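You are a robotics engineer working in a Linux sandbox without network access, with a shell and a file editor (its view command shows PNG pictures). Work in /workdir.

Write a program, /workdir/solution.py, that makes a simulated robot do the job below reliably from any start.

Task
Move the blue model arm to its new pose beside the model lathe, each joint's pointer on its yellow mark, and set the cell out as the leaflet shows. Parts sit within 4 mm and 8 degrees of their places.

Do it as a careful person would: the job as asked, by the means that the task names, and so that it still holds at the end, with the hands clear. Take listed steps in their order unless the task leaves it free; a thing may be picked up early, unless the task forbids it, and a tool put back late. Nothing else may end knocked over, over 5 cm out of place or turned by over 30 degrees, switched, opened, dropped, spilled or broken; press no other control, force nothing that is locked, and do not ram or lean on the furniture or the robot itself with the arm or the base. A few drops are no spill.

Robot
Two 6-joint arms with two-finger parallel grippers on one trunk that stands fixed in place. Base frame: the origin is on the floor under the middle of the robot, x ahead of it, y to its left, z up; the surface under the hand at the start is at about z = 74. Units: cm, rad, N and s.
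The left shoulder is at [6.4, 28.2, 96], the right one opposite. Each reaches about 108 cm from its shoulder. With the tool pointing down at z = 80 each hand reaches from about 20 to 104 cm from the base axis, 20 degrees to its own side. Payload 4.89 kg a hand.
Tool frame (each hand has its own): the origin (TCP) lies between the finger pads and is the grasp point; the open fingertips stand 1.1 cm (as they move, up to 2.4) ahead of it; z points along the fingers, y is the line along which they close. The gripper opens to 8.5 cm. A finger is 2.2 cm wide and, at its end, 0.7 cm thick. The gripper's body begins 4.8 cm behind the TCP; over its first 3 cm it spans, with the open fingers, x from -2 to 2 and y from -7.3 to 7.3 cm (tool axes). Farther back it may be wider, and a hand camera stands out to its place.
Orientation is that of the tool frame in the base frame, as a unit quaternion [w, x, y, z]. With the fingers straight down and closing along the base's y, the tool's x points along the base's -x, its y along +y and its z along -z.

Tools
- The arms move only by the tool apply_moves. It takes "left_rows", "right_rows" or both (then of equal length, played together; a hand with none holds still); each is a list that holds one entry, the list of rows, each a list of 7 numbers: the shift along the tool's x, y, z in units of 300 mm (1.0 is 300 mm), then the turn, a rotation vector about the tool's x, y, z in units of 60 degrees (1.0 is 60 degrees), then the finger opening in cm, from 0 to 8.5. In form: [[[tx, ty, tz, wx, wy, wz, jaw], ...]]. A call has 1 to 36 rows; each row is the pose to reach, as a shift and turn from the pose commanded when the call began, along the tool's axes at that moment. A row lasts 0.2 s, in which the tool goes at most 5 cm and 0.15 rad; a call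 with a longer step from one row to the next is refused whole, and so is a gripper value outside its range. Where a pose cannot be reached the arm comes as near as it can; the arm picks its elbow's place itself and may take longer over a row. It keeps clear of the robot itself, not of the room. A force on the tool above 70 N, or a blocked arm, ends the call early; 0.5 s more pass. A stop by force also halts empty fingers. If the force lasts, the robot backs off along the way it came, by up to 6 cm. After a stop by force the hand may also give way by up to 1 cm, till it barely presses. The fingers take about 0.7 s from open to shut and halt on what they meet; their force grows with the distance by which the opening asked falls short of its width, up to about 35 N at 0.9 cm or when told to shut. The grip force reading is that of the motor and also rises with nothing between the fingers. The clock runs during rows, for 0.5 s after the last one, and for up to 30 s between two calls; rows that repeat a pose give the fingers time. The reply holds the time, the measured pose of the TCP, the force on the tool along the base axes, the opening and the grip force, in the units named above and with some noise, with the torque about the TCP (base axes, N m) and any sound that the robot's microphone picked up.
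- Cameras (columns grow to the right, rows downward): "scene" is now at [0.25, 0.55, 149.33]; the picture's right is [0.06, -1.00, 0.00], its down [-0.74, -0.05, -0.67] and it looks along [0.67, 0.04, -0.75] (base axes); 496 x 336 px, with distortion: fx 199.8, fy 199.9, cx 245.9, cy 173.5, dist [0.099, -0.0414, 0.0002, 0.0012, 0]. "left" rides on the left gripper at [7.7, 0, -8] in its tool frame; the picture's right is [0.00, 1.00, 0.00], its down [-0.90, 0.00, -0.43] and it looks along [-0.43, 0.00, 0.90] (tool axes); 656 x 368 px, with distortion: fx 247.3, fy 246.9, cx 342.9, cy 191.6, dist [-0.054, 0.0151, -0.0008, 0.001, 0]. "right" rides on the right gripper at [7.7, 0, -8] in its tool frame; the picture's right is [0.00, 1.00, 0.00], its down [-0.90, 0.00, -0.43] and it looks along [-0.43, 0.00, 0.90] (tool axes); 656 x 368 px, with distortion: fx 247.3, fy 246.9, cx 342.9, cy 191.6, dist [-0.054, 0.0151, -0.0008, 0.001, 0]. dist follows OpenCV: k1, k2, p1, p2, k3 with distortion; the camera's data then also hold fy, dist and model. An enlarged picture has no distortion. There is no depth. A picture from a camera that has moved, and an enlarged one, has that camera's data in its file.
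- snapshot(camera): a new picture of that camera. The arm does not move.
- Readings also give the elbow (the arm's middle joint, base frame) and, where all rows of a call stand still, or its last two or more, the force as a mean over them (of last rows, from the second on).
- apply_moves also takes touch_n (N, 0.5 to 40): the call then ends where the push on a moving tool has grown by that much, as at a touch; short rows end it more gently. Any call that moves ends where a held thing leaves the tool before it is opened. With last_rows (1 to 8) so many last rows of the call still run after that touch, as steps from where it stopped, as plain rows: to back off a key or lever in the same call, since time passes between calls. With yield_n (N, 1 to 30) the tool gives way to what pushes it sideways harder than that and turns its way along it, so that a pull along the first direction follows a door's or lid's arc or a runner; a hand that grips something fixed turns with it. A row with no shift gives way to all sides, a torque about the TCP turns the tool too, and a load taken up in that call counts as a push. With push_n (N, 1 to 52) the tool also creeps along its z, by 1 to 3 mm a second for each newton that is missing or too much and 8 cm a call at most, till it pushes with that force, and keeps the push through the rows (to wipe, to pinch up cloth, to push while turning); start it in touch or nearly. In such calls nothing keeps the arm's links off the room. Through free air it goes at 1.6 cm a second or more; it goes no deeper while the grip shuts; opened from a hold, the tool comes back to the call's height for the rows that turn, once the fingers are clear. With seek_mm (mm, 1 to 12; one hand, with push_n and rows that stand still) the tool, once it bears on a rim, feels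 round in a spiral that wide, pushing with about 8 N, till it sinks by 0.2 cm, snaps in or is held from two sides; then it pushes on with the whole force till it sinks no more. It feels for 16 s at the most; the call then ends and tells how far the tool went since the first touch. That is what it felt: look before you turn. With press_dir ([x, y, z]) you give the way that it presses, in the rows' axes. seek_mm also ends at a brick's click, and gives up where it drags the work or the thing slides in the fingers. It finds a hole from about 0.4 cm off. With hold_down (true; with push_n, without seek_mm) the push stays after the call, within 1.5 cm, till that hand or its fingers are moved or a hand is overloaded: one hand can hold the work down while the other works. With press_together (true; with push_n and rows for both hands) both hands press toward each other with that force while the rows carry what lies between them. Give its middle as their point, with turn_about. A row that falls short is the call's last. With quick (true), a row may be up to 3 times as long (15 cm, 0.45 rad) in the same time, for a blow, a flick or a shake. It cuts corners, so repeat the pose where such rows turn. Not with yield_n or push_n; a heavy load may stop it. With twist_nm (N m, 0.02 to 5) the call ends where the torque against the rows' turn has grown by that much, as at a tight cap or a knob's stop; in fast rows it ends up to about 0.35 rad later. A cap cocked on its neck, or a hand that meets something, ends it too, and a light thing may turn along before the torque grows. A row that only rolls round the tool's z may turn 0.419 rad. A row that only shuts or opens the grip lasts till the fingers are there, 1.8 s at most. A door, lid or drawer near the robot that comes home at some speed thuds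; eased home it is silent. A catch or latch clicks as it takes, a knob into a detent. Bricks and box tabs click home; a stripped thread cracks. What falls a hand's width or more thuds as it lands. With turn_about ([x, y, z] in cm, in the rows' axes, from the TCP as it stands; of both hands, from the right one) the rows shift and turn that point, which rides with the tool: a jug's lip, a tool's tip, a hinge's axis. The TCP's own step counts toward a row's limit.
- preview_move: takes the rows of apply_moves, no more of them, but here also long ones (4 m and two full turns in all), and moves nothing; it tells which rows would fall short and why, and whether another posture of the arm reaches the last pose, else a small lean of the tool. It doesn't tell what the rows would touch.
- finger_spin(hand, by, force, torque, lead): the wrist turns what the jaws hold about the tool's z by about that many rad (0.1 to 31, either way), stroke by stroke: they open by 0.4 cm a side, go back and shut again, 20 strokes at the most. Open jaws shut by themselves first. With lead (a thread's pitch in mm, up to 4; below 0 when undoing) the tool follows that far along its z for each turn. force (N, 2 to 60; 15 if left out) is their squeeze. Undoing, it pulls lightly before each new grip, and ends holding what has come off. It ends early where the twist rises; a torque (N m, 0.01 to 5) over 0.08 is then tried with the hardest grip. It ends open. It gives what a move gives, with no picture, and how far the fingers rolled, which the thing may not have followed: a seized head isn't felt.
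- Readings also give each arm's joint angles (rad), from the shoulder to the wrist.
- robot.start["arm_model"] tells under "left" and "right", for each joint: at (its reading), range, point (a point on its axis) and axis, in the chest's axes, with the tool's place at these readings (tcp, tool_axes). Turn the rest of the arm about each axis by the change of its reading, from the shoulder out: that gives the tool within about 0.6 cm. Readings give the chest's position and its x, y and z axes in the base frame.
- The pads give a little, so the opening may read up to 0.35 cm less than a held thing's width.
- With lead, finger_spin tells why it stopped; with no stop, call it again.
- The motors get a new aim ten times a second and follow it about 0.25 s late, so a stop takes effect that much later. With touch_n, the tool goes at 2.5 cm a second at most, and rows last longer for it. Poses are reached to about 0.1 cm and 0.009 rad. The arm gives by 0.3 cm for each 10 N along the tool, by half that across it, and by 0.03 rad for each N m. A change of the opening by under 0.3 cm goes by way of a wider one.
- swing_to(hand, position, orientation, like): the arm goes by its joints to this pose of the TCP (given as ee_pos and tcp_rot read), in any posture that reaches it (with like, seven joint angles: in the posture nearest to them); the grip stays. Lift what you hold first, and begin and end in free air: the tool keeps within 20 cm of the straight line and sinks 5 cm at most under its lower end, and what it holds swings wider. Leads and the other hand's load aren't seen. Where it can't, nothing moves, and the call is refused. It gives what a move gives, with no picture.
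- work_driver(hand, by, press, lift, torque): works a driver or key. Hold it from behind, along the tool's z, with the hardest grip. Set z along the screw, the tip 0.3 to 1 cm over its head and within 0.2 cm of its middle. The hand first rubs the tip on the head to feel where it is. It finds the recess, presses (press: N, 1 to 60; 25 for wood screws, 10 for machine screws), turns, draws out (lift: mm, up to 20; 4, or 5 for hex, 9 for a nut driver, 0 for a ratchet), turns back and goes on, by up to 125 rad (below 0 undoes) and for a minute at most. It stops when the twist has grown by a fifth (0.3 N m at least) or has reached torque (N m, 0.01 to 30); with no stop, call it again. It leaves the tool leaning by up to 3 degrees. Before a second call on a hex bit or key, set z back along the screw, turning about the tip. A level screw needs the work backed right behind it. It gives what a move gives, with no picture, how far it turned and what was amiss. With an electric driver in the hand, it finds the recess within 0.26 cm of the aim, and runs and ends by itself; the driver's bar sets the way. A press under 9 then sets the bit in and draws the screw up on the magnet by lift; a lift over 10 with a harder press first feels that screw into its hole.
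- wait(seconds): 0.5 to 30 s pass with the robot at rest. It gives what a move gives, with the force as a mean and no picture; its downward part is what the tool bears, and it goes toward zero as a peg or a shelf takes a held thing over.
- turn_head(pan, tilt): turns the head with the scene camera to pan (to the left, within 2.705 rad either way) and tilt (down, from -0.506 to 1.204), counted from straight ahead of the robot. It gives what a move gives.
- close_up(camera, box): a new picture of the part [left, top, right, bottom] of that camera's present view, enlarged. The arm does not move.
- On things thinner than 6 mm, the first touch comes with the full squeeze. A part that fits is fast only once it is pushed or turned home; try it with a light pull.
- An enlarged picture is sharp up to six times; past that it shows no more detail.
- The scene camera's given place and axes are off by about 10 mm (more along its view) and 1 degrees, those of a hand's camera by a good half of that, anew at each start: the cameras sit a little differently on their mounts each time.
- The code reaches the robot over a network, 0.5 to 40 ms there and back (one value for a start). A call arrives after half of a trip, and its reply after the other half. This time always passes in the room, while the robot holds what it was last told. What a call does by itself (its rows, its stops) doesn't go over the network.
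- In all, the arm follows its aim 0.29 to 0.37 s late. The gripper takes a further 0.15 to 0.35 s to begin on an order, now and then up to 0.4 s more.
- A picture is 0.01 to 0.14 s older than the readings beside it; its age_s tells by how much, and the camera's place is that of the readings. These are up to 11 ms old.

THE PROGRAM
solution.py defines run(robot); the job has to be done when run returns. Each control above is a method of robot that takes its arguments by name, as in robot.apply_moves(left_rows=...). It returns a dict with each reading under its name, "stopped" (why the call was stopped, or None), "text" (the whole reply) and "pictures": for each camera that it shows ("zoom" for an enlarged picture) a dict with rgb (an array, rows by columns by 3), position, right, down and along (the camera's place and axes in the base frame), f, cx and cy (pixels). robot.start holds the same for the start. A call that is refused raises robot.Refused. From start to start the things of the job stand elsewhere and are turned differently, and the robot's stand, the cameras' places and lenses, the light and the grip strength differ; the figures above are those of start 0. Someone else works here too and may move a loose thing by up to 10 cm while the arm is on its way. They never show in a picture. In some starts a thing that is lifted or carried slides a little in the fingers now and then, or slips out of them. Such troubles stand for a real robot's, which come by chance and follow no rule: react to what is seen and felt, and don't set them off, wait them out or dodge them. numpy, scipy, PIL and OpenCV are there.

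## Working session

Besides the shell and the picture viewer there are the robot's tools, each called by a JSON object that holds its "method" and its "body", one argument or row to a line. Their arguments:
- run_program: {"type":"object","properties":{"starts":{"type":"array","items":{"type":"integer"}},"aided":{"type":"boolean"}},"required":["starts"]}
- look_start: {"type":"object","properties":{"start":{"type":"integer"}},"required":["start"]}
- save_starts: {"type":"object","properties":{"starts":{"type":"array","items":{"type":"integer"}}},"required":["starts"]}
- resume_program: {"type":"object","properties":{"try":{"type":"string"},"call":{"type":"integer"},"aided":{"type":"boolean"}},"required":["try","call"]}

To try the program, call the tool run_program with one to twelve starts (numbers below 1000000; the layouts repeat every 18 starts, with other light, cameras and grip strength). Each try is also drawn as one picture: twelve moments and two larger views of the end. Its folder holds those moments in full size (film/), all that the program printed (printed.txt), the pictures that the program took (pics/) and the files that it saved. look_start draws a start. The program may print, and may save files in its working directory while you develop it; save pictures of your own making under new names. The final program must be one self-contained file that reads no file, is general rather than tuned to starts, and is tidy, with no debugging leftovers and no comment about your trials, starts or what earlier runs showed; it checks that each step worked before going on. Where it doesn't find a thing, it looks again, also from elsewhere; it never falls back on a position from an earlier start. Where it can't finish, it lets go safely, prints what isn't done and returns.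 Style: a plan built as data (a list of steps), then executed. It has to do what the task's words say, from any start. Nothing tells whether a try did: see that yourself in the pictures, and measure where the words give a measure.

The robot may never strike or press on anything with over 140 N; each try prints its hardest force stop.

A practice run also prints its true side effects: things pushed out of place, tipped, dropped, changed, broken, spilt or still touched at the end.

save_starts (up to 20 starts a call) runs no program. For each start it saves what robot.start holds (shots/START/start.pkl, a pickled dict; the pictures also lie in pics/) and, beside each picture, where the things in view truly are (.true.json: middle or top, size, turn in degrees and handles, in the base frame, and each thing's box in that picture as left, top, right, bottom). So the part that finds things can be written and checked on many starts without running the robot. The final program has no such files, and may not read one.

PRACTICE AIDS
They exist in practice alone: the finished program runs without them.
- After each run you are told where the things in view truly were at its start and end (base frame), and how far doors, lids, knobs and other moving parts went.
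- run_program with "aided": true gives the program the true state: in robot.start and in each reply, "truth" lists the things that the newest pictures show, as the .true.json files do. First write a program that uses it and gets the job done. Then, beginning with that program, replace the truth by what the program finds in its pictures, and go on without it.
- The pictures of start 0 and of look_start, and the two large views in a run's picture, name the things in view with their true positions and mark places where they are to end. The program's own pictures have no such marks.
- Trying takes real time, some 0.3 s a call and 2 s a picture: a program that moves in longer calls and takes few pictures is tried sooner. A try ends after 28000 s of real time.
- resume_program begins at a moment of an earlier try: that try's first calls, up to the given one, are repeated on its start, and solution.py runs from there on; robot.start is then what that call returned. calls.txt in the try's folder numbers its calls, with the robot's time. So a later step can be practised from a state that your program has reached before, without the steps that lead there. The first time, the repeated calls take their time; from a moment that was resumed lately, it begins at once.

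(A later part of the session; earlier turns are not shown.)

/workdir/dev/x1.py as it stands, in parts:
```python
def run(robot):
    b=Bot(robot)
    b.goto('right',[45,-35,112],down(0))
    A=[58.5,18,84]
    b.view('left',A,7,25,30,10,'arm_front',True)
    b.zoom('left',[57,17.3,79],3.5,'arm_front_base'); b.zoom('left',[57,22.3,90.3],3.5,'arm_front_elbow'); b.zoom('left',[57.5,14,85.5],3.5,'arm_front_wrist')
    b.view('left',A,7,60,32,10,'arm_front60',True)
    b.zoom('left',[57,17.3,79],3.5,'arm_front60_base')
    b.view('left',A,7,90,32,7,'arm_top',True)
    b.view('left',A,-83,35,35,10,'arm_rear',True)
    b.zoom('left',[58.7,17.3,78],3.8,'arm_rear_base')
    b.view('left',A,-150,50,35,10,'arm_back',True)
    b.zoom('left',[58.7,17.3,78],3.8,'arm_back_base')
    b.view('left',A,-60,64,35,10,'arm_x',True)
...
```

View /tmp/m.png

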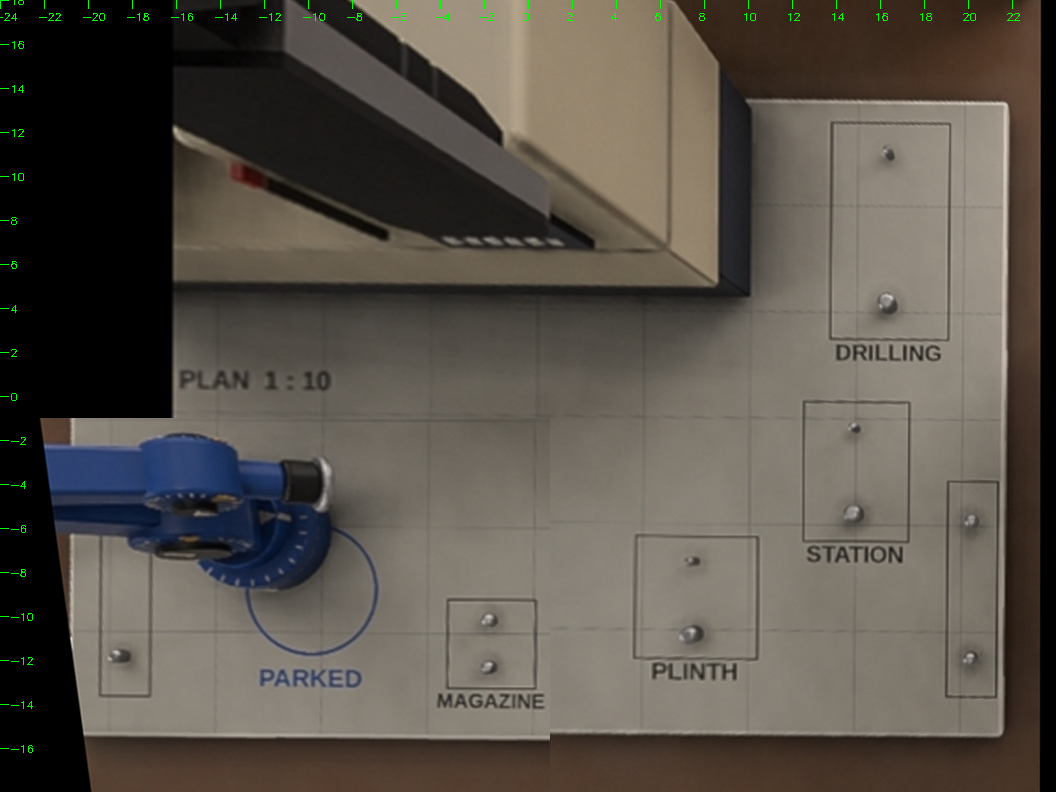

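```bash
cd /workdir; cat > dev/p1_geometry.py <<'EOF'
"""Set out the model cell as its leaflet shows.

Lengths are in cm, angles in degrees, and poses are 4 x 4 matrices.  A part's
own frame has its origin under the middle of its foot and its front toward -y.
"""
import itertools
from dataclasses import dataclass

import cv2
import numpy as np
from scipy.spatial.transform import Rotation


# ------------------------------------------------------------------ poses

def shift(x=0.0, y=0.0, z=0.0):
    pose = np.eye(4)
    pose[:3, 3] = x, y, z
    return pose


def turn(axis, degrees):
    i, j = {"x": (1, 2), "y": (2, 0), "z": (0, 1)}[axis]
    c, s = np.cos(np.radians(degrees)), np.sin(np.radians(degrees))
    pose = np.eye(4)
    pose[i, i], pose[i, j], pose[j, i], pose[j, j] = c, -s, s, c
    return pose


def nudge(step):
    """The pose of a shift (three numbers) and a rotation vector (three more)."""
    pose = shift(*step[:3])
    pose[:3, :3] = cv2.Rodrigues(np.radians(np.asarray(step[3:6], float)))[0]
    return pose


def step_of(pose):
    """The reverse of nudge."""
    return np.r_[pose[:3, 3], Rotation.from_matrix(pose[:3, :3]).as_rotvec(degrees=True)]


def inverse(pose):
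    back = np.eye(4)
    back[:3, :3] = pose[:3, :3].T
    back[:3, 3] = -pose[:3, :3].T @ pose[:3, 3]
    return back


def carry(pose, points):
    return np.asarray(points, float) @ pose[:3, :3].T + pose[:3, 3]


def heading(pose):
    return np.degrees(np.arctan2(pose[1, 0], pose[0, 0]))


def lean(pose):
    return np.degrees(np.arccos(np.clip(pose[2, 2], -1, 1)))


def wrap(degrees):
    return (degrees + 180.0) % 360.0 - 180.0


def norm(vectors):
    return np.linalg.norm(vectors, axis=-1)


def spread(low, high, pitch):
    """The middles of equal pieces, about pitch long, between low and high."""
    count = max(1, int(round(abs(high - low) / pitch)))
    return low + (high - low) * (np.arange(count) + 0.5) / count
EOF
cat > /tmp/cal.py <<'EOF'
exec(open('/workdir/dev/p1_geometry.py').read())
import pickle
from scipy.optimize import least_squares
pics=pickle.load(open('/workdir/runs/004_start0/pics.pkl','rb'))
def given(p):
    T=np.eye(4); R=np.column_stack([p['right'],p['down'],p['along']]); T[:3,:3]=Rotation.from_matrix(R).as_matrix(); T[:3,3]=p['position']; return T
def proj(p,T,P,fs=1):
    v=carry(inverse(T),P); x,y=v[...,0]/v[...,2],v[...,1]/v[...,2]
    if 'dist' in p:
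        k1,k2,p1,p2,k3=p['dist']; r=x*x+y*y; g=1+k1*r+k2*r*r
        x,y=x*g+2*p1*x*y+p2*(r+2*x*x),y*g+p1*(r+2*y*y)+2*p2*x*y
    return np.stack([fs*p['f']*x+p['cx'],fs*p.get('fy',p['f'])*y+p['cy']],-1)
RECT=np.array([[7.5,-8.4,5.8,5.8],[15,-2.5,5.0,6.6],[16.5,8.8,5.5,10.2],[20.4,-8,2.4,10.2],[-19.4,-8,2.4,10.2],[-2.2,-10.5,4.2,4.2]])
U=[];
for a in spread(-.45,.45,0.06):
    U+=[[a,-.5,1,0],[a,.5,1,0],[-.5,a,0,1],[.5,a,0,1]]
U=np.array(U)
G=np.array([[x,y,0,1] for x in range(-20,21,5) for y in spread(-14,3,0.6)]+[[x,y,1,0] for y in (-10,-5,0) for x in spread(-21,21,0.6)],float)
def pts(R):
    P=np.vstack([r[:2]+U[:,:2]*r[2:] for r in R]+[G[:,:2]]); T=np.vstack([U[:,2:]]*len(R)+[G[:,2:]])
    return np.c_[P,np.zeros(len(P))],np.c_[T,np.zeros(len(P))]
use=[i for i,p in enumerate(pics) if 'dist' not in p and (p['name'].startswith(('board','pegs','arm_','fence_x','drill26','drill116','drill-154')))]
ridge={}
for i in use:
    g=np.log(pics[i]['rgb'].astype(np.float32).mean(2)+10); k=int(pics[i]['f']/36*0.35)|1
    g=cv2.GaussianBlur(g,(0,0),0.7); ridge[i]=cv2.morphologyEx(g,cv2.MORPH_BLACKHAT,np.ones((max(k,5),)*2))
def state(x):
    B=shift(*x[:3])@turn('z',x[3]); return B,{'left':nudge(x[4:10]),'right':nudge(x[10:16])},RECT+x[17:].reshape(-1,4)
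x0=np.r_[64,4.6,75.2,-90,np.zeros(13),np.zeros(24)]; sig=np.r_[5,5,1,5,[.6]*12,1e-5,[.3]*24]
x=x0.copy()
def samp(im,uv): return cv2.remap(im,uv[...,0].astype(np.float32),uv[...,1].astype(np.float32),cv2.INTER_LINEAR)
for it,reach in enumerate([-1.5,-0.8,0.3,0.2,0.15,0.1,0.1]):
    B,M,R=state(x); P,T=pts(R); obs=[]
    for i in use:
        p=pics[i]; C=given(p)@M[p['hand']]; W=carry(B,P); uv=proj(p,C,W); sc=p['f']/norm(W-C[:3,3])
        t=proj(p,C,carry(B,P+.01*T))-uv; n=np.c_[-t[:,1],t[:,0]]/norm(t)[:,None]
        ok=(uv>5).all(1)&(uv<np.array(p['rgb'].shape[1::-1])-5).all(1)
        if reach<0:
            im=cv2.GaussianBlur(np.minimum(ridge[i],.2),(0,0),sc.mean()*0.08)
            for r in range(6):
                idx=np.arange(len(U))+r*len(U)
                if ok[idx].mean()<.9: continue
                a=np.linspace(reach,-reach,61)*sc[idx].mean(); d=np.stack(np.meshgrid(a,a),-1).reshape(-1,1,2)
                s=samp(im,uv[idx]+d).mean(1); k=s.argmax()
                if s[k]>0.035: obs.append((i,idx,n[idx],uv[idx]+d[k],sc[idx]))
        else:
            a=np.linspace(-reach,reach,21); q=uv[:,None]+n[:,None]*(a*sc[:,None])[...,None]; s=samp(ridge[i],q); k=s.argmax(1)
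            ok&=(k>0)&(k<20)&(s.max(1)>0.04); idx=np.where(ok)[0]
            if len(idx)==0: continue
            w=np.maximum(s-0.5*s.max(1,keepdims=True),0)[idx]; off=(w*a).sum(1)/w.sum(1)
            obs.append((i,idx,n[idx],uv[idx]+n[idx]*(off*sc[idx])[:,None],sc[idx]))
    def res(x,split=False):
        B,M,R=state(x); P,_=pts(R); W=carry(B,P)
        r=[((proj(pics[i],given(pics[i])@M[pics[i]['hand']],W[idx],1+x[16])-tg)*n).sum(1)/sc for i,idx,n,tg,sc in obs]
        return r if split else np.r_[np.concatenate(r),(x-x0)/sig*(0.1 if reach>0 else 0.3)*np.r_[[1]*17,[1 if reach>0 else 30]*24]]
    x=least_squares(res,x,loss='cauchy',f_scale=abs(reach)/5,x_scale=sig,max_nfev=15).x
    print(reach,len(obs),np.round(x[:17],3),np.median(np.abs(res(x))).round(4))
print(np.round(state(x)[2],2))
print([(pics[o[0]]['name'],len(r),round(float(np.median(np.abs(r))),3)) for o,r in zip(obs,res(x,True))])
pickle.dump(state(x),open('/tmp/cal0.pkl','wb'))
EOF
python3 /tmp/cal.py
```

```text
-1.5 45 [ 6.3949e+01  5.0990e+00  7.5059e+01 -9.0066e+01 -5.2500e-01 -3.1000e-01
 -1.3380e+00 -3.0000e-02  6.3900e-01  1.3400e-01 -3.7600e-01  2.0800e-01
 -9.9900e-01  1.2400e-01  7.1200e-01 -1.4700e-01 -0.0000e+00] 0.066
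-0.8 46 [ 6.4074e+01  5.0950e+00  7.5147e+01 -9.0192e+01 -5.5500e-01 -1.9100e-01
 -1.4000e+00  2.9000e-02  6.9500e-01  2.6800e-01 -2.4200e-01  2.1300e-01
 -1.1980e+00  8.5000e-02  5.5200e-01 -2.9200e-01 -0.0000e+00] 0.0288
0.3 24 [ 6.4113e+01  5.1230e+00  7.5159e+01 -9.0035e+01 -4.8400e-01 -1.6800e-01
 -1.4000e+00  4.5000e-02  6.1300e-01  2.6700e-01 -1.1300e-01  2.6400e-01
 -1.2260e+00  1.4900e-01  3.7100e-01 -3.7400e-01  0.0000e+00] 0.0285
0.2 24 [ 6.4114e+01  5.1180e+00  7.5164e+01 -9.0020e+01 -4.7900e-01 -1.6100e-01
 -1.4200e+00  4.8000e-02  6.1000e-01  2.6100e-01 -9.3000e-02  2.4900e-01
 -1.2050e+00  1.2600e-01  3.3700e-01 -3.9600e-01  0.0000e+00] 0.0236
0.15 24 [ 6.4115e+01  5.1080e+00  7.5166e+01 -9.0022e+01 -4.4100e-01 -1.3000e-01
 -1.4560e+00  8.0000e-02  5.7000e-01  2.5000e-01 -9.4000e-02  2.4100e-01
 -1.1880e+00  1.1500e-01  3.3400e-01 -4.1000e-01  0.0000e+00] 0.0205
0.1 24 [ 64.117   5.1    75.172 -90.026  -0.397  -0.106  -1.489   0.103   0.528
   0.241  -0.099   0.239  -1.177   0.109   0.338  -0.418   0.   ] 0.0159
0.1 24 [ 64.116   5.097  75.174 -90.026  -0.376  -0.098  -1.501   0.112   0.508
   0.237  -0.103   0.238  -1.174   0.106   0.343  -0.419   0.   ] 0.0151
[[  7.54  -8.66   5.76   6.1 ]
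 [ 15.03  -2.66   4.96   6.89]
 [ 16.52   8.82   5.57  10.16]
 [ 20.53  -7.98   2.34  10.15]
 [-19.48  -7.98   2.37  10.24]
 [ -1.98 -10.51   4.14   4.17]]
[('arm_front', 123, 0.024), ('arm_front_base', 82, 0.02), ('arm_front60', 253, 0.022), ('arm_front60_base', 56, 0.028), ('arm_top', 197, 0.017), ('arm_rear', 318, 0.025), ('arm_rear_base', 110, 0.039), ('arm_back', 242, 0.019), ('arm_back_base', 48, 0.022), ('arm_x', 251, 0.016), ('arm_nose', 99, 0.036), ('arm_nose_base', 70, 0.047), ('fence_x', 90, 0.014), ('drill26', 267, 0.008), ('drill116', 118, 0.015), ('drill-154', 272, 0.008), ('board0_80', 471, 0.009), ('pegs0_80', 151, 0.013), ('board90_64', 424, 0.016), ('pegs90_64', 122, 0.02), ('board-90_64', 394, 0.013), ('pegs-90_64', 133, 0.015), ('board0_45', 366, 0.02), ('pegs0_45', 160, 0.009)]
```

```bash
cd /workdir; sed -i 's/^RECT=.*/RECT=np.array([[7.5,-8.5,5.75,5.75],[15,-2.5,5.15,6.75],[16.5,8.8,5.55,10.15],[20.5,-8,2.35,10.15],[-19.5,-8,2.35,10.15],[-2,-10.5,4.15,4.15]])/; s/\[-1.5,-0.8,0.3,0.2,0.15,0.1,0.1\]/[-1.5,-0.6,0.15,0.15,0.15,0.15,0.15,0.15,.15]/' /tmp/cal.py; sed -i 's/^import pickle/import pickle; np.set_printoptions(suppress=True,linewidth=200)/' /tmp/cal.py; sed 's/,1e-5,/,0.02,/' /tmp/cal.py > /tmp/cal2.py; python3 /tmp/cal2.py | tail -8 | head -7;  python3 /tmp/cal.py | tail -8
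```

```text
0.15 24 [ 64.116   5.108  75.165 -90.022  -0.464  -0.185  -1.621   0.009   0.6     0.258  -0.098   0.238  -1.351   0.107   0.338  -0.395   0.004] 0.0213
[[  7.54  -8.66   5.76   6.1 ]
 [ 15.04  -2.75   4.96   7.08]
 [ 16.54   8.59   5.57  10.67]
 [ 20.44 -21.96   2.33 -17.79]
 [-19.45  -7.99   2.36  10.23]
 [ -2.   -10.7    4.15   4.55]]
0.15 24 [ 64.114   5.103  75.168 -90.021  -0.427  -0.124  -1.474   0.086   0.562   0.246  -0.101   0.233  -1.18    0.104   0.34   -0.415   0.   ] 0.0192
[[  7.54  -8.49   5.76   5.78]
 [ 15.04  -2.66   4.96   6.9 ]
 [ 16.53   8.83   5.57  10.17]
 [ 20.54  -7.98   2.34  10.16]
 [-19.47  -7.98   2.37  10.23]
 [ -2.   -10.51   4.15   4.17]]
[('arm_front', 131, 0.03), ('arm_front_base', 103, 0.048), ('arm_front60', 273, 0.026), ('arm_front60_base', 66, 0.051), ('arm_top', 259, 0.04), ('arm_rear', 366, 0.034), ('arm_rear_base', 126, 0.038), ('arm_back', 263, 0.029), ('arm_back_base', 56, 0.026), ('arm_x', 269, 0.016), ('arm_nose', 107, 0.035), ('arm_nose_base', 88, 0.044), ('fence_x', 123, 0.026), ('drill26', 268, 0.01), ('drill116', 123, 0.016), ('drill-154', 271, 0.011), ('board0_80', 486, 0.01), ('pegs0_80', 160, 0.01), ('board90_64', 439, 0.019), ('pegs90_64', 132, 0.022), ('board-90_64', 414, 0.014), ('pegs-90_64', 141, 0.02), ('board0_45', 376, 0.024), ('pegs0_45', 167, 0.016)]
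```

```bash
cd /workdir; cat > dev/p2_solids.py <<'EOF'


# ------------------------------------------------------------------ solids

@dataclass
class Solid:
    """A box, or a cylinder round its own z, on one link of a thing."""
    pose: np.ndarray
    half: np.ndarray
    colour: str
    round: bool = False
    link: int = 0
    sharp: bool = True

    def entry(self, start, points, shrink=0.03):
        """How far (0 to 1) each line from start to a point runs before it enters; inf if never."""
        back = inverse(self.pose)
        origin = carry(back, start)
        way = carry(back, points) - origin
        way[np.abs(way) < 1e-9] = 1e-9
        half = np.maximum(self.half - shrink, 1e-3)
        one, other = (-half - origin) / way, (half - origin) / way
        first, last = np.minimum(one, other), np.maximum(one, other)
        if self.round:
            a = (way[:, :2] ** 2).sum(1)
            b = way[:, :2] @ origin[:2]
            square = b * b - a * (origin[:2] @ origin[:2] - half[0] ** 2)
            root = np.sqrt(np.maximum(square, 0))
            first[:, 0] = first[:, 1] = np.where(square > 0, (-b - root) / a, np.inf)
            last[:, 0] = last[:, 1] = (-b + root) / a
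        first, last = first.max(1), last.min(1)
        return np.where((first < last) & (last > 0), first, np.inf)

    def distance(self, points):
        """The distance of the points from the surface, below zero inside."""
        local = carry(inverse(self.pose), points)
        out = np.abs(local) - self.half
        if self.round:
            out = np.stack([norm(local[..., :2]) - self.half[0], out[..., 2]], -1)
        return norm(np.maximum(out, 0)) + np.minimum(out.max(-1), 0)

    def edges(self, eye, pitch):
        """Points on the edges and on the outline as seen from eye, and their directions."""
        points, ways = [], []
        if self.round:
            radius, _, half = self.half
            for a in spread(0, 2 * np.pi, min(pitch / radius, 0.6)):
                for z in (-half, half):
                    points.append([radius * np.cos(a), radius * np.sin(a), z])
                    ways.append([-np.sin(a), np.cos(a), 0])
            x, y, _ = carry(inverse(self.pose), eye)
            if np.hypot(x, y) > 1.5 * radius:
                for side in (-1, 1):
                    a = np.arctan2(y, x) + side * np.arccos(radius / np.hypot(x, y))
                    for z in spread(-half, half, pitch):
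                        points.append([radius * np.cos(a), radius * np.sin(a), z])
                        ways.append([0, 0, 1])
        else:
            for axis, u, v in itertools.product(range(3), (-1, 1), (-1, 1)):
                if self.half[axis] > 0.2:
                    for along in spread(0.1 - self.half[axis], self.half[axis] - 0.1, pitch):
                        point = np.roll([0.0, u, v], axis) * self.half
                        point[axis] = along
                        points.append(point)
                        ways.append(np.eye(3)[axis])
        return carry(self.pose, points), np.array(ways, float) @ self.pose[:3, :3].T

    def skin(self, pitch):
        """Points all over the surface."""
        ticks = [np.linspace(-h, h, int(np.ceil(2 * h / pitch)) + 1) for h in self.half]
        grid = np.stack(np.meshgrid(*ticks, indexing="ij"), -1).reshape(-1, 3)
        grid = grid[(np.abs(grid) >= self.half - 1e-9).any(1)]
        if self.round:
            grid[:, :2] *= (np.abs(grid[:, :2]).max(1) / np.maximum(norm(grid[:, :2]), 1e-9))[:, None]
        return carry(self.pose, grid)

    def moved(self, pose):
        return Solid(pose @ self.pose, self.half, self.colour, self.round, self.link, self.sharp)


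def box(colour, xs, ys, zs, link=0, sharp=True):
    """A box; each span is a pair of bounds, or a width about zero."""
    spans = np.array([(-s / 2, s / 2) if np.isscalar(s) else s for s in (xs, ys, zs)], float)
    return Solid(shift(*spans.mean(1)), np.abs(np.diff(spans)[:, 0]) / 2, colour, False, link, sharp)


def rod(colour, radius, axis, span, at=(0, 0, 0), link=0, sharp=True):
    """A cylinder along one axis, through the point at."""
    low, high = (-span / 2, span / 2) if np.isscalar(span) else span
    onto = {"x": turn("y", 90), "y": turn("x", -90), "z": np.eye(4)}[axis]
    pose = shift(*at) @ onto @ shift(z=(low + high) / 2)
    return Solid(pose, np.array([radius, radius, (high - low) / 2]), colour, True, link, sharp)


def hidden(solids, eye, points):
    """Which of the points the solids hide from eye."""
    covered = np.zeros(len(points), bool)
    for solid in solids:
        covered |= solid.entry(eye, points) < 1
    return covered
EOF
cat > dev/fitcore.py <<'EOF'
def sample(image, pixels):
    pixels = np.asarray(pixels, np.float32)
    flat = pixels.reshape(-1, 2)
    width = 1024
    padded = np.zeros((-(-len(flat) // width) * width, 2), np.float32)
    padded[:len(flat)] = flat
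    values = cv2.remap(image, padded.reshape(-1, width, 2), None, cv2.INTER_LINEAR, borderMode=cv2.BORDER_REPLICATE)
    return values.reshape(len(padded), -1)[:len(flat)].reshape(pixels.shape[:-1] + image.shape[2:])

class View:
    def __init__(self, pic, camera):
        self.camera=camera; self.name=pic.get('name')
        self.given=shift(*pic['position']); self.given[:3,:3]=Rotation.from_matrix(np.column_stack([pic['right'],pic['down'],pic['along']])).as_matrix()
        self.focal=pic['f']; self.centre=np.array([pic['cx'],pic['cy']]); self.rgb=pic['rgb']; self.size=np.array(pic['rgb'].shape[1::-1])
        self.tone=cv2.GaussianBlur(np.log(pic['rgb'].astype(np.float32)+20),(0,0),0.6)
    def pixels(self, seen): return self.focal*seen[...,:2]/np.maximum(seen[...,2:],1e-3)+self.centre
    def holds(self, px, rim=3): return ((px>rim)&(px<self.size-1-rim)).all(-1)

def crossings(view, pixels, across, scale, reach, ink):
    """Where edges (or inked lines) cross each point's normal: offsets in cm and weights, three per point."""
    pitch = max(0.6 / np.median(scale), reach / 14)
    steps = int(np.ceil(reach / pitch)) + 3
    offsets = np.arange(-steps, steps + 1) * pitch
    along = across[:, ::-1] * [-1, 1]
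    line = pixels[:, None] + across[:, None] * (offsets * scale[:, None])[..., None]
    side = (along * np.maximum(1.0, 0.05 * scale)[:, None])[:, None]
    profile = sum(sample(view.tone, line + k * side) for k in (-2, -1, 0, 1, 2)) / 5
    if ink:
        grey = profile.mean(2)
        gap = min(max(2, int(round(0.1 / pitch))), steps - 2)
        response = np.minimum(np.roll(grey, gap, 1), np.roll(grey, -gap, 1)) - grey
        middle = (np.roll(grey, gap, 1) + np.roll(grey, -gap, 1)) / 2 - grey
        response = np.where(response > 0.01, middle, 0)
    else:
        gap = 2
        response = norm(np.roll(profile, 1, 1) + np.roll(profile, 2, 1) / 2 - np.roll(profile, -1, 1) - np.roll(profile, -2, 1) / 2) / 2.6
    before, after = np.roll(response, 1, 1), np.roll(response, -1, 1)
    peak = (response > before) & (response >= after) & (response > 0.025)
    peak[:, :gap + 1] = peak[:, -gap - 1:] = False
    exact = offsets + pitch * (after - before) / np.maximum(2 * (2 * response - before - after), 1e-6)
    strength = np.where(peak, response, 0)
    best = np.argsort(-strength, 1)[:, :3]
    strength = np.take_along_axis(strength, best, 1)
    return np.take_along_axis(exact, best, 1), strength / (strength + (0.04 if ink else 0.1))

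def align(views, marks, seen, x, slack, reaches, ink=False, verbose=False):
    """marks(x,view)->tag ; seen(x,view,tag)->points in the camera frame, and points a little further along the edge"""
    x0 = x = np.array(x, float); slack=np.array(slack,float)
    for reach in reaches:
        slopes, offsets, weights, owner = [], [], [], []
        for vi,view in enumerate(views):
            tag = marks(x, view)
            p, q = seen(x, view, tag)
            if len(p)==0: continue
            px = view.pixels(p); way = view.pixels(q) - px; scale = view.focal / norm(p)
            ok = view.holds(px) & (norm(way) > 0.25*0.01*scale)
            if ok.sum()<3: continue
            across = (way[:, ::-1] * [-1, 1] / np.maximum(norm(way),1e-9)[:, None])[ok]
            o, w = crossings(view, px[ok], across, scale[ok], reach, ink)
            J = np.stack([((view.pixels(seen(x + d, view, tag)[0])[ok] - px[ok]) * across).sum(1) / scale[ok] / 1e-3 for d in np.eye(len(x)) * 1e-3], 1)
            slopes.append(J); offsets.append(o); weights.append(w); owner+= [vi]*len(J)
        J, o, w = np.vstack(slopes), np.vstack(offsets), np.vstack(weights)
        step = np.zeros(len(x))
        for width in reach * np.geomspace(0.7, 0.2, 8):
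            miss = o - (J @ step)[:, None]
            pull = w * np.exp(-0.5 * (miss / width) ** 2)
            total = pull.sum(1); aim = (pull * o).sum(1) / np.maximum(total, 1e-9)
            weight = np.minimum(total, 1) / 0.15 ** 2
            step = np.linalg.solve(J.T @ (weight[:, None] * J) + np.diag(slack ** -2.0), J.T @ (weight * aim) + (x0 - x) / slack ** 2)
        x = x + step
        res=np.where(w>0.2,np.abs(o-(J@step)[:,None]),9).min(1); owner=np.array(owner)
        if verbose: print(reach,np.round(x,3),(res<0.05).mean().round(2),np.median(res).round(4))
    return x,res,owner
EOF
cat > /tmp/cal3.py <<'EOF'
for f in ['p1_geometry','p2_solids','fitcore']: exec(open(f'/workdir/dev/{f}.py').read())
import pickle; np.set_printoptions(suppress=True,linewidth=220)
pics=pickle.load(open('/workdir/runs/004_start0/pics.pkl','rb'))
views=[View(p,p['hand']) for p in pics if 'dist' not in p and (p['name'].startswith(('board','pegs','arm_','fence_x','fence_top','fence_end','drill26','drill116','drill-154')))]
RECT=np.array([[7.5,-8.5,5.75,5.75],[15,-2.5,4.95,6.55],[16.5,8.8,5.55,10.15],[20.5,-8,2.35,10.15],[-19.5,-8,2.35,10.15],[-2,-10.5,4.15,4.15]])
U=np.array([u for a in spread(-.45,.45,0.06) for u in [[a,-.5,1,0],[a,.5,1,0],[-.5,a,0,1],[.5,a,0,1]]])
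G=np.array([[x,y,0,1] for x in range(-20,21,5) for y in spread(-14,3,0.6)]+[[x,y,1,0] for y in (-10,-5,0) for x in spread(-21,21,0.6)],float)
def seen(x,v,tag):
    R=RECT+x[19:].reshape(-1,4)
    P=np.vstack([r[:2]+U[:,:2]*r[2:] for r in R]+[G[:,:2]+x[17:19]]); T=np.vstack([U[:,2:]]*len(R)+[G[:,2:]])
    P=np.c_[P,np.zeros(len(P))]; T=np.c_[T,np.zeros(len(P))]
    C=inverse(v.given@nudge(x[4:10] if v.camera=='left' else x[10:16]))@shift(*x[:3])@turn('z',x[3])
    k=np.array([1+x[16],1+x[16],1])
    return carry(C,P)*k,carry(C,P+.01*T)*k
for fs in (0.02,1e-5):
    x0=np.r_[64.11,5.08,75.2,-90,-0.4,-0.12,-1.47,0.09,0.55,0.25,-0.1,0.23,-1.18,0.1,0.34,-0.41,0,0,0,np.zeros(24)]; sl=np.r_[5,5,1,5,[.6]*12,fs,.1,.1,[.03]*24]
    x,res,own=align(views,lambda x,v:None,seen,x0,sl,[.3,.2,.15,.12,.12],ink=True)
    print(np.round(x[:19],3)); print(np.round(RECT+x[19:].reshape(-1,4),2).tolist())
print([(v.name,round(float(np.median(res[(own==i)&(res<.1)])),3)) for i,v in enumerate(views) if ((own==i)&(res<.1)).any()])
pickle.dump(x,open('/tmp/cal0.pkl','wb'))
EOF
python3 /tmp/cal3.py
```

```text
[ 64.128   5.067  75.185 -90.019  -0.446  -0.144  -1.529   0.043   0.585   0.28   -0.113   0.224  -1.231   0.083   0.353  -0.422   0.002  -0.029  -0.01 ]
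[[7.51, -8.5, 5.76, 5.76], [15.0, -2.5, 4.96, 6.55], [16.5, 8.8, 5.56, 10.16], [20.51, -7.99, 2.35, 10.15], [-19.5, -7.99, 2.36, 10.17], [-2.01, -10.52, 4.15, 4.16]]
[ 64.128   5.067  75.186 -90.02   -0.445  -0.135  -1.462   0.056   0.585   0.279  -0.112   0.227  -1.17    0.086   0.351  -0.42    0.     -0.029  -0.01 ]
[[7.51, -8.5, 5.76, 5.76], [15.0, -2.5, 4.96, 6.55], [16.5, 8.8, 5.56, 10.15], [20.5, -7.99, 2.35, 10.15], [-19.5, -7.99, 2.36, 10.17], [-2.0, -10.51, 4.15, 4.16]]
[('arm_front', 0.04), ('arm_front_base', 0.032), ('arm_front60', 0.023), ('arm_front60_base', 0.025), ('arm_top', 0.024), ('arm_rear', 0.034), ('arm_rear_base', 0.039), ('arm_back', 0.024), ('arm_back_base', 0.012), ('arm_x', 0.023), ('arm_nose', 0.036), ('arm_nose_base', 0.022), ('fence_end', 0.042), ('fence_top', 0.04), ('fence_x', 0.032), ('drill26', 0.002), ('drill116', 0.014), ('drill-154', 0.01), ('board0_80', 0.012), ('pegs0_80', 0.013), ('board90_64', 0.016), ('pegs90_64', 0.024), ('board-90_64', 0.015), ('pegs-90_64', 0.014), ('board0_45', 0.02), ('pegs0_45', 0.015)]
```

```bash
cd /workdir
cat > /tmp/dims.py <<'EOF'
for f in ['p1_geometry','p2_solids','fitcore']: exec(open(f'/workdir/dev/{f}.py').read())
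import pickle,sys,fnmatch; np.set_printoptions(suppress=True,linewidth=220)
pics=pickle.load(open('/workdir/runs/004_start0/pics.pkl','rb')); cal=pickle.load(open('/tmp/cal0.pkl','rb'))
V=[View(p,p['hand']) for p in pics if 'dist' not in p]
for v in V: v.pose=v.given@nudge(cal[4:10] if v.camera=='left' else cal[10:16])
def plinth(d): return [box('d',d['w'],d['w'],(0,d['h'])),rod('s',d['r1'],'z',(d['h'],d['h']+.72),(d['x1'],0,0)),rod('s',d['r2'],'z',(d['h'],d['h']+.72),(d['x2'],0,0))]
def station(d): return [box('b',d['w'],d['l'],(0,d['h0'])),box('g',5,6.6,(d['h0'],d['h'])),box('k',(d['bx0'],d['bx1']),(d['by0'],d['by1']),(d['h'],d['bh'])),
    rod('g',d['r'],'z',(d['h'],d['rh']),(d['rx'],d['ry'],0)),box('o',(d['fx0'],d['fx1']),(d['fy0'],d['fy1']),(d['h'],d['fh']))]
def drill(d): return [box('g',d['w'],d['l'],(0,d['h']))]
def mag(d): return [box('d',d['w'],d['w'],(0,d['h'])),rod('g',d['R'],'z',(d['h'],d['H']))]+[rod('s',d['r'],'z',(d['h'],d['top']),(a*d['a'],b*d['a'],0)) for a in(-1,1) for b in (-1,1)]
def fence(d): return [box('y',d['w'],d['l'],(0,d['h'])),box('y',d['t'],(-d['p0'],d['p0']),(d['b'],d['top']))]+[box('y',d['t'],sorted((s*d['p0'],s*d['p1'])),(d['h'],d['top'])) for s in (-1,1)]
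def arm(d):
    S=shift(z=d['zs'])@turn('y',-30); E=S@shift(z=d['L1'])@turn('y',60); W=E@shift(x=d['L2'])@turn('y',d['q3'])
    E=S@shift(z=d['L1'])@turn('y',d['q2']); W=E@shift(x=d['L2'])@turn('y',d['q3'])
    out=[rod('b',d['R'],'z',(0,2.2)),rod('b',d['R2'],'z',(2.2,d['h2'])),box('b',d['bw'],d['bl'],(d['h2'],d['zs']))]
    out+=[s.moved(S) for s in [rod('b',d['sr'],'y',d['sw']),rod('k',d['scr'],'y',d['scw']),box('b',d['ux'],d['uy'],(0,d['L1']))]]
    out+=[s.moved(E) for s in [rod('b',d['er'],'y',d['ew']),rod('k',d['ecr'],'y',d['ecw']),box('b',(0,d['L2']),d['fy'],d['fz']),box('w',(-d['mx'],0),d['my'],d['mz'])]]
    out+=[s.moved(W) for s in [rod('b',d['wr'],'y',d['ww']),rod('k',d['wcr'],'y',d['wcw']),rod('b',d['nr'],'x',(0,d['n1'])),rod('k',d['kr'],'x',(d['n1'],d['n2'])),rod('s',d['fr'],'x',(d['n2'],d['n3']))]]
    return out
JOBS={'plinth':(plinth,dict(w=5.6,h=2.4,r1=.37,r2=.22,x1=-1.5,x2=1.5),[51.5,-25.1,74,116],['plinth*']),
'station':(station,dict(w=4.8,l=6.4,h0=5.8,h=6.0,bx0=-1.15,bx1=.2,by0=-2.6,by1=2.6,bh=6.4,r=.87,rh=6.3,rx=1.3,ry=1.2,fx0=1.4,fx1=1.7,fy0=-3.1,fy1=-1.5,fh=7.8),[55.7,-38.9,74,-74],['stat*']),
'drill':(drill,dict(w=5.4,l=10,h=16.5),[65.9,-25.5,74,112],['drill*']),
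'mag':(mag,dict(w=4,h=1.1,R=.85,H=5.8,r=.17,a=.87,top=7),[81.8,33.2,74,146],['mag*']),
'fence':(fence,dict(w=2.2,l=10,h=1.0,t=.6,p0=4.4,p1=5,b=8.4,top=10),[59.6,35.9,74,-88],['fence*']),
'arm':(arm,dict(zs=6,L1=10.5,L2=9.5,q2=60,q3=15,R=2.8,R2=2.05,h2=3.2,bw=2.6,bl=2.6,sr=2.2,sw=3.2,scr=1.35,scw=3.7,ux=2.5,uy=2.2,er=1.9,ew=2.9,ecr=1.1,ecw=3.4,fy=1.8,fz=2.0,mx=4,my=1.5,mz=2,wr=1.4,ww=2.1,wcr=.7,wcw=2.5,nr=.65,n1=2.4,kr=.8,n2=3.6,fr=1.1,n3=3.9),[58.7,17.3,75.2,-83],['arm*'])}
def run(name,show,sc=0.75,cols=3):
    fn,d0,p0,pats=JOBS[name]; keys=list(d0); views=[v for v in V if any(fnmatch.fnmatch(v.name,p) for p in pats)]
    def sol(x): return fn(dict(zip(keys,x[4:])))
    def T(x): return shift(*x[:3])@turn('z',x[3])
    def marks(x,v):
        S=sol(x); eye=carry(inverse(T(x)),v.pose[:3,3]); tag=[]
        for i,s in enumerate(S):
            p,w=s.edges(eye,0.3); ok=~hidden(S,eye,p); b=inverse(s.pose)
            tag.append((carry(b,p[ok])/s.half,w[ok]@b[:3,:3].T))
        return tag
    def seen(x,v,tag):
        C=inverse(v.pose)@T(x); S=sol(x)
        return np.vstack([carry(C@s.pose,u*s.half) for s,(u,w) in zip(S,tag)]),np.vstack([carry(C@s.pose,u*s.half+.01*w) for s,(u,w) in zip(S,tag)])
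    x0=np.r_[p0,[d0[k] for k in keys]]; sl=np.r_[.2,.2,.01,1,[.15]*len(keys)]
    x,res,own=align(views,marks,seen,x0,sl,[.3,.25,.2,.15,.12,.12])
    print(name,np.round(x[:4],2),{k:round(float(a),2) for k,a in zip(keys,x[4:])},(res<.05).mean().round(2))
    ims=[]
    for v in views:
        if v.name not in show: continue
        im=np.zeros((372,660,3),np.uint8); a=cv2.cvtColor(v.rgb,cv2.COLOR_RGB2BGR)[:372,:660]; im[:a.shape[0],:a.shape[1]]=a
        for u in v.pixels(seen(x,v,marks(x,v))[0]): cv2.circle(im,(int(u[0]*16),int(u[1]*16)),18,(0,255,0),-1,cv2.LINE_AA,4)
        ims.append(cv2.resize(im[::-1,::-1][:,110:550],None,fx=sc,fy=sc,interpolation=cv2.INTER_AREA))
    return ims
if __name__=='__main__':
    ims=run('plinth',['plinth26'])+run('station',['stat116','stat26'])+run('drill',['drill116'])+run('mag',['mag_a','mag_c'])+run('fence',['fence_x'])+run('arm',['arm_front','arm_front_base','arm_front_elbow','arm_front_wrist','arm_top'])
    cv2.imwrite('/tmp/m.png',np.vstack([np.hstack(ims[i:i+4]) for i in range(0,12,4)]))
EOF
time python3 /tmp/dims.py
```

```text
plinth [ 51.61 -24.99  74.   115.74] {'w': 5.53, 'h': 2.2, 'r1': 0.36, 'r2': 0.22, 'x1': -1.49, 'x2': 1.53} 0.89
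station [ 55.86 -38.84  74.   -74.26] {'w': 4.78, 'l': 6.37, 'h0': 5.84, 'h': 5.99, 'bx0': -1.16, 'bx1': 0.18, 'by0': -2.58, 'by1': 2.57, 'bh': 6.37, 'r': 0.88, 'rh': 6.28, 'rx': 1.3, 'ry': 1.23, 'fx0': 1.43, 'fx1': 1.7, 'fy0': -3.09, 'fy1': -1.61, 'fh': 7.79} 0.91
drill [ 66.04 -25.38  74.   111.82] {'w': 5.4, 'l': 9.97, 'h': 16.47} 0.88
mag [ 81.97  33.41  74.   146.25] {'w': 3.99, 'h': 1.21, 'R': 0.87, 'H': 5.77, 'r': 0.18, 'a': 0.89, 'top': 7.03} 0.93
fence [ 59.7   36.13  74.   -87.87] {'w': 2.22, 'l': 10.01, 'h': 0.95, 't': 0.59, 'p0': 4.44, 'p1': 5.0, 'b': 8.35, 'top': 10.07} 0.82
arm [ 58.85  17.54  75.2  -82.48] {'zs': 6.03, 'L1': 10.53, 'L2': 9.6, 'q2': 59.99, 'q3': 14.99, 'R': 2.78, 'R2': 1.95, 'h2': 3.25, 'bw': 2.46, 'bl': 2.65, 'sr': 2.08, 'sw': 3.04, 'scr': 1.28, 'scw': 3.63, 'ux': 2.37, 'uy': 2.02, 'er': 1.76, 'ew': 2.6, 'ecr': 0.98, 'ecw': 3.19, 'fy': 1.62, 'fz': 1.79, 'mx': 3.67, 'my': 1.39, 'mz': 1.93, 'wr': 1.42, 'ww': 1.95, 'wcr': 0.66, 'wcw': 2.51, 'nr': 0.67, 'n1': 2.6, 'kr': 0.78, 'n2': 3.84, 'fr': 0.96, 'n3': 3.89} 0.7
real	0m10.778s
user	0m10.657s
sys	0m1.288s
```

View /tmp/m.png

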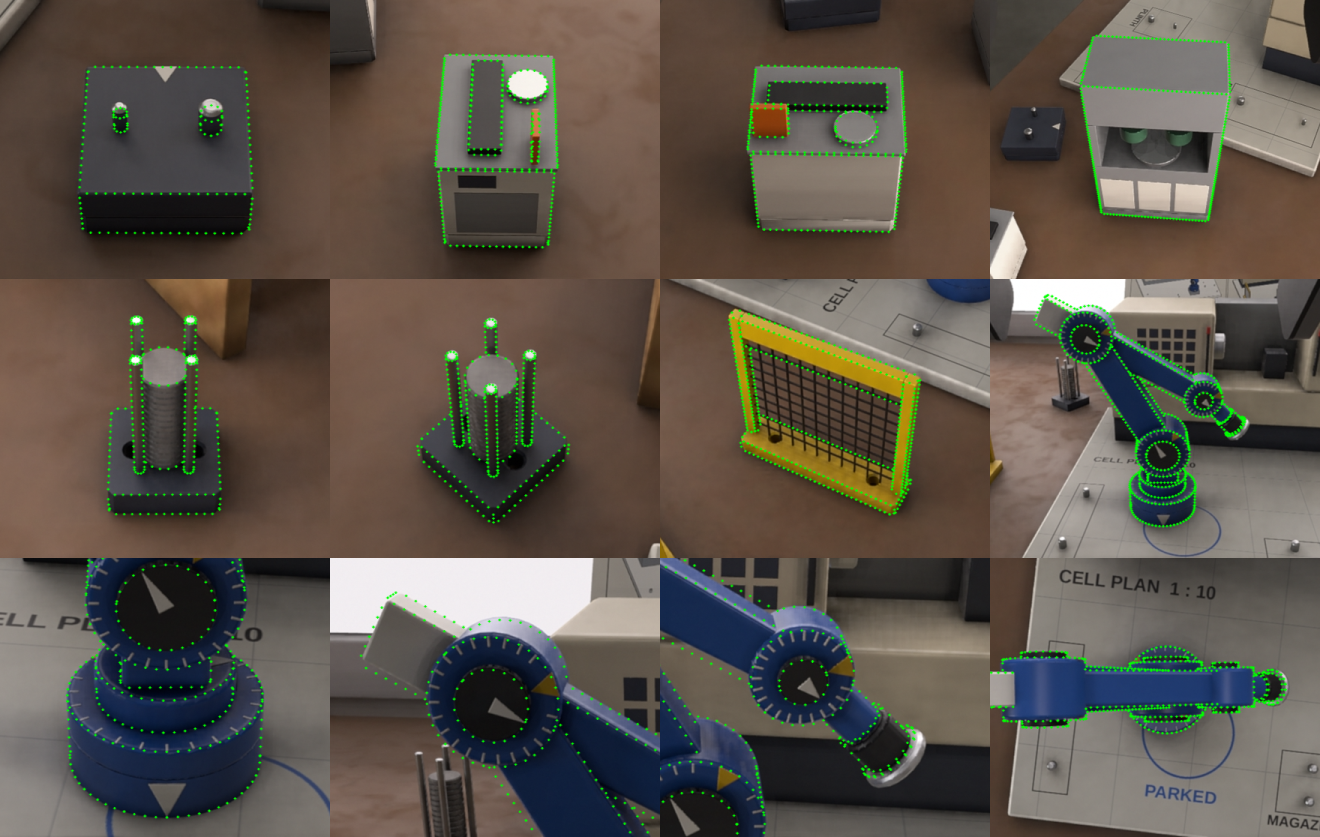

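```bash
cd /workdir; cat > /tmp/b.py <<'EOF'
src=open('/tmp/cal3.py').read().split('for fs in')[0]; exec(src)
cal=pickle.load(open('/tmp/cal0.pkl','rb'))
for h in ('left','right'):
    vs=[v for v in views if v.camera==h]
    x0=np.r_[cal[:16],np.zeros(27)]; sl=np.r_[5,5,1,5,[.6]*12,1e-5,.1,.1,[.001]*24]
    x,res,own=align(vs,lambda x,v:None,seen,x0,sl,[.3,.2,.15,.12,.12],ink=True)
    print(h,np.round(x[:19],3),np.median(res[res<.1]))
exec(open('/tmp/dims.py').read().split("if __name__")[0])
JOBS['arm'][1].update(dict(L2=9.5,R2=1.95,bw=2.4,sr=2.1,sw=3.0,scr=1.28,scw=3.6,ux=2.0,uy=2.0,er=1.8,ew=2.6,ecr=1.0,ecw=3.2,fy=1.6,fz=1.5,mx=3.8,my=1.4,mz=1.8,ww=1.95,wcr=.66,n1=2.6,n2=3.8,n3=4.1,fr=1.05))
run('arm',[])
A=shift(58.85,17.54,75.2)@turn('z',-82.5)
res=42; u,w=np.meshgrid(np.arange(-10,8,1/res),np.arange(19,-1,-1/res)); out=np.zeros(u.shape+(3,),np.uint8)
for nm in ['arm_front','arm_front_base','arm_front_elbow','arm_front_wrist']:
    v=[v for v in V if v.name==nm][0]; px=v.pixels(carry(inverse(v.pose)@A,np.stack([u,u*0-0.9,w],-1))); ok=v.holds(px)
    out[ok]=sample(v.rgb,px)[ok][:,::-1]
for i in range(-10,8): cv2.putText(out,str(i),((i+10)*res-4,12),0,.35,(0,255,0))
for j in range(0,19): cv2.putText(out,str(j),(0,(19-j)*res+4),0,.35,(0,255,0))
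for i in range(18):
    for j in range(20): cv2.circle(out,(i*res,j*res),1,(0,255,0),-1)
cv2.imwrite('/tmp/m.png',out)
EOF
python3 /tmp/b.py
```

```text
left [ 64.117   5.042  75.203 -90.057  -0.317  -0.254  -1.21   -0.045   0.426   0.262  -0.112   0.227  -1.17    0.086   0.351  -0.42    0.     -0.209  -0.019] 0.015598659644780976
right [ 64.108   5.065  75.2   -89.944  -0.445  -0.135  -1.462   0.056   0.585   0.279  -0.14    0.214  -1.176   0.064   0.385  -0.438  -0.     -0.032  -0.009] 0.012650674005389766
arm [ 58.85  17.54  75.2  -82.47] {'zs': 6.05, 'L1': 10.55, 'L2': 9.6, 'q2': 60.01, 'q3': 15.01, 'R': 2.78, 'R2': 1.94, 'h2': 3.24, 'bw': 2.39, 'bl': 2.65, 'sr': 2.09, 'sw': 2.99, 'scr': 1.28, 'scw': 3.63, 'ux': 2.25, 'uy': 2.01, 'er': 1.76, 'ew': 2.48, 'ecr': 0.97, 'ecw': 3.14, 'fy': 1.61, 'fz': 1.52, 'mx': 3.63, 'my': 1.37, 'mz': 1.84, 'wr': 1.43, 'ww': 1.9, 'wcr': 0.67, 'wcw': 2.51, 'nr': 0.65, 'n1': 2.74, 'kr': 0.77, 'n2': 3.92, 'fr': 1.06, 'n3': 4.29} 0.71
```

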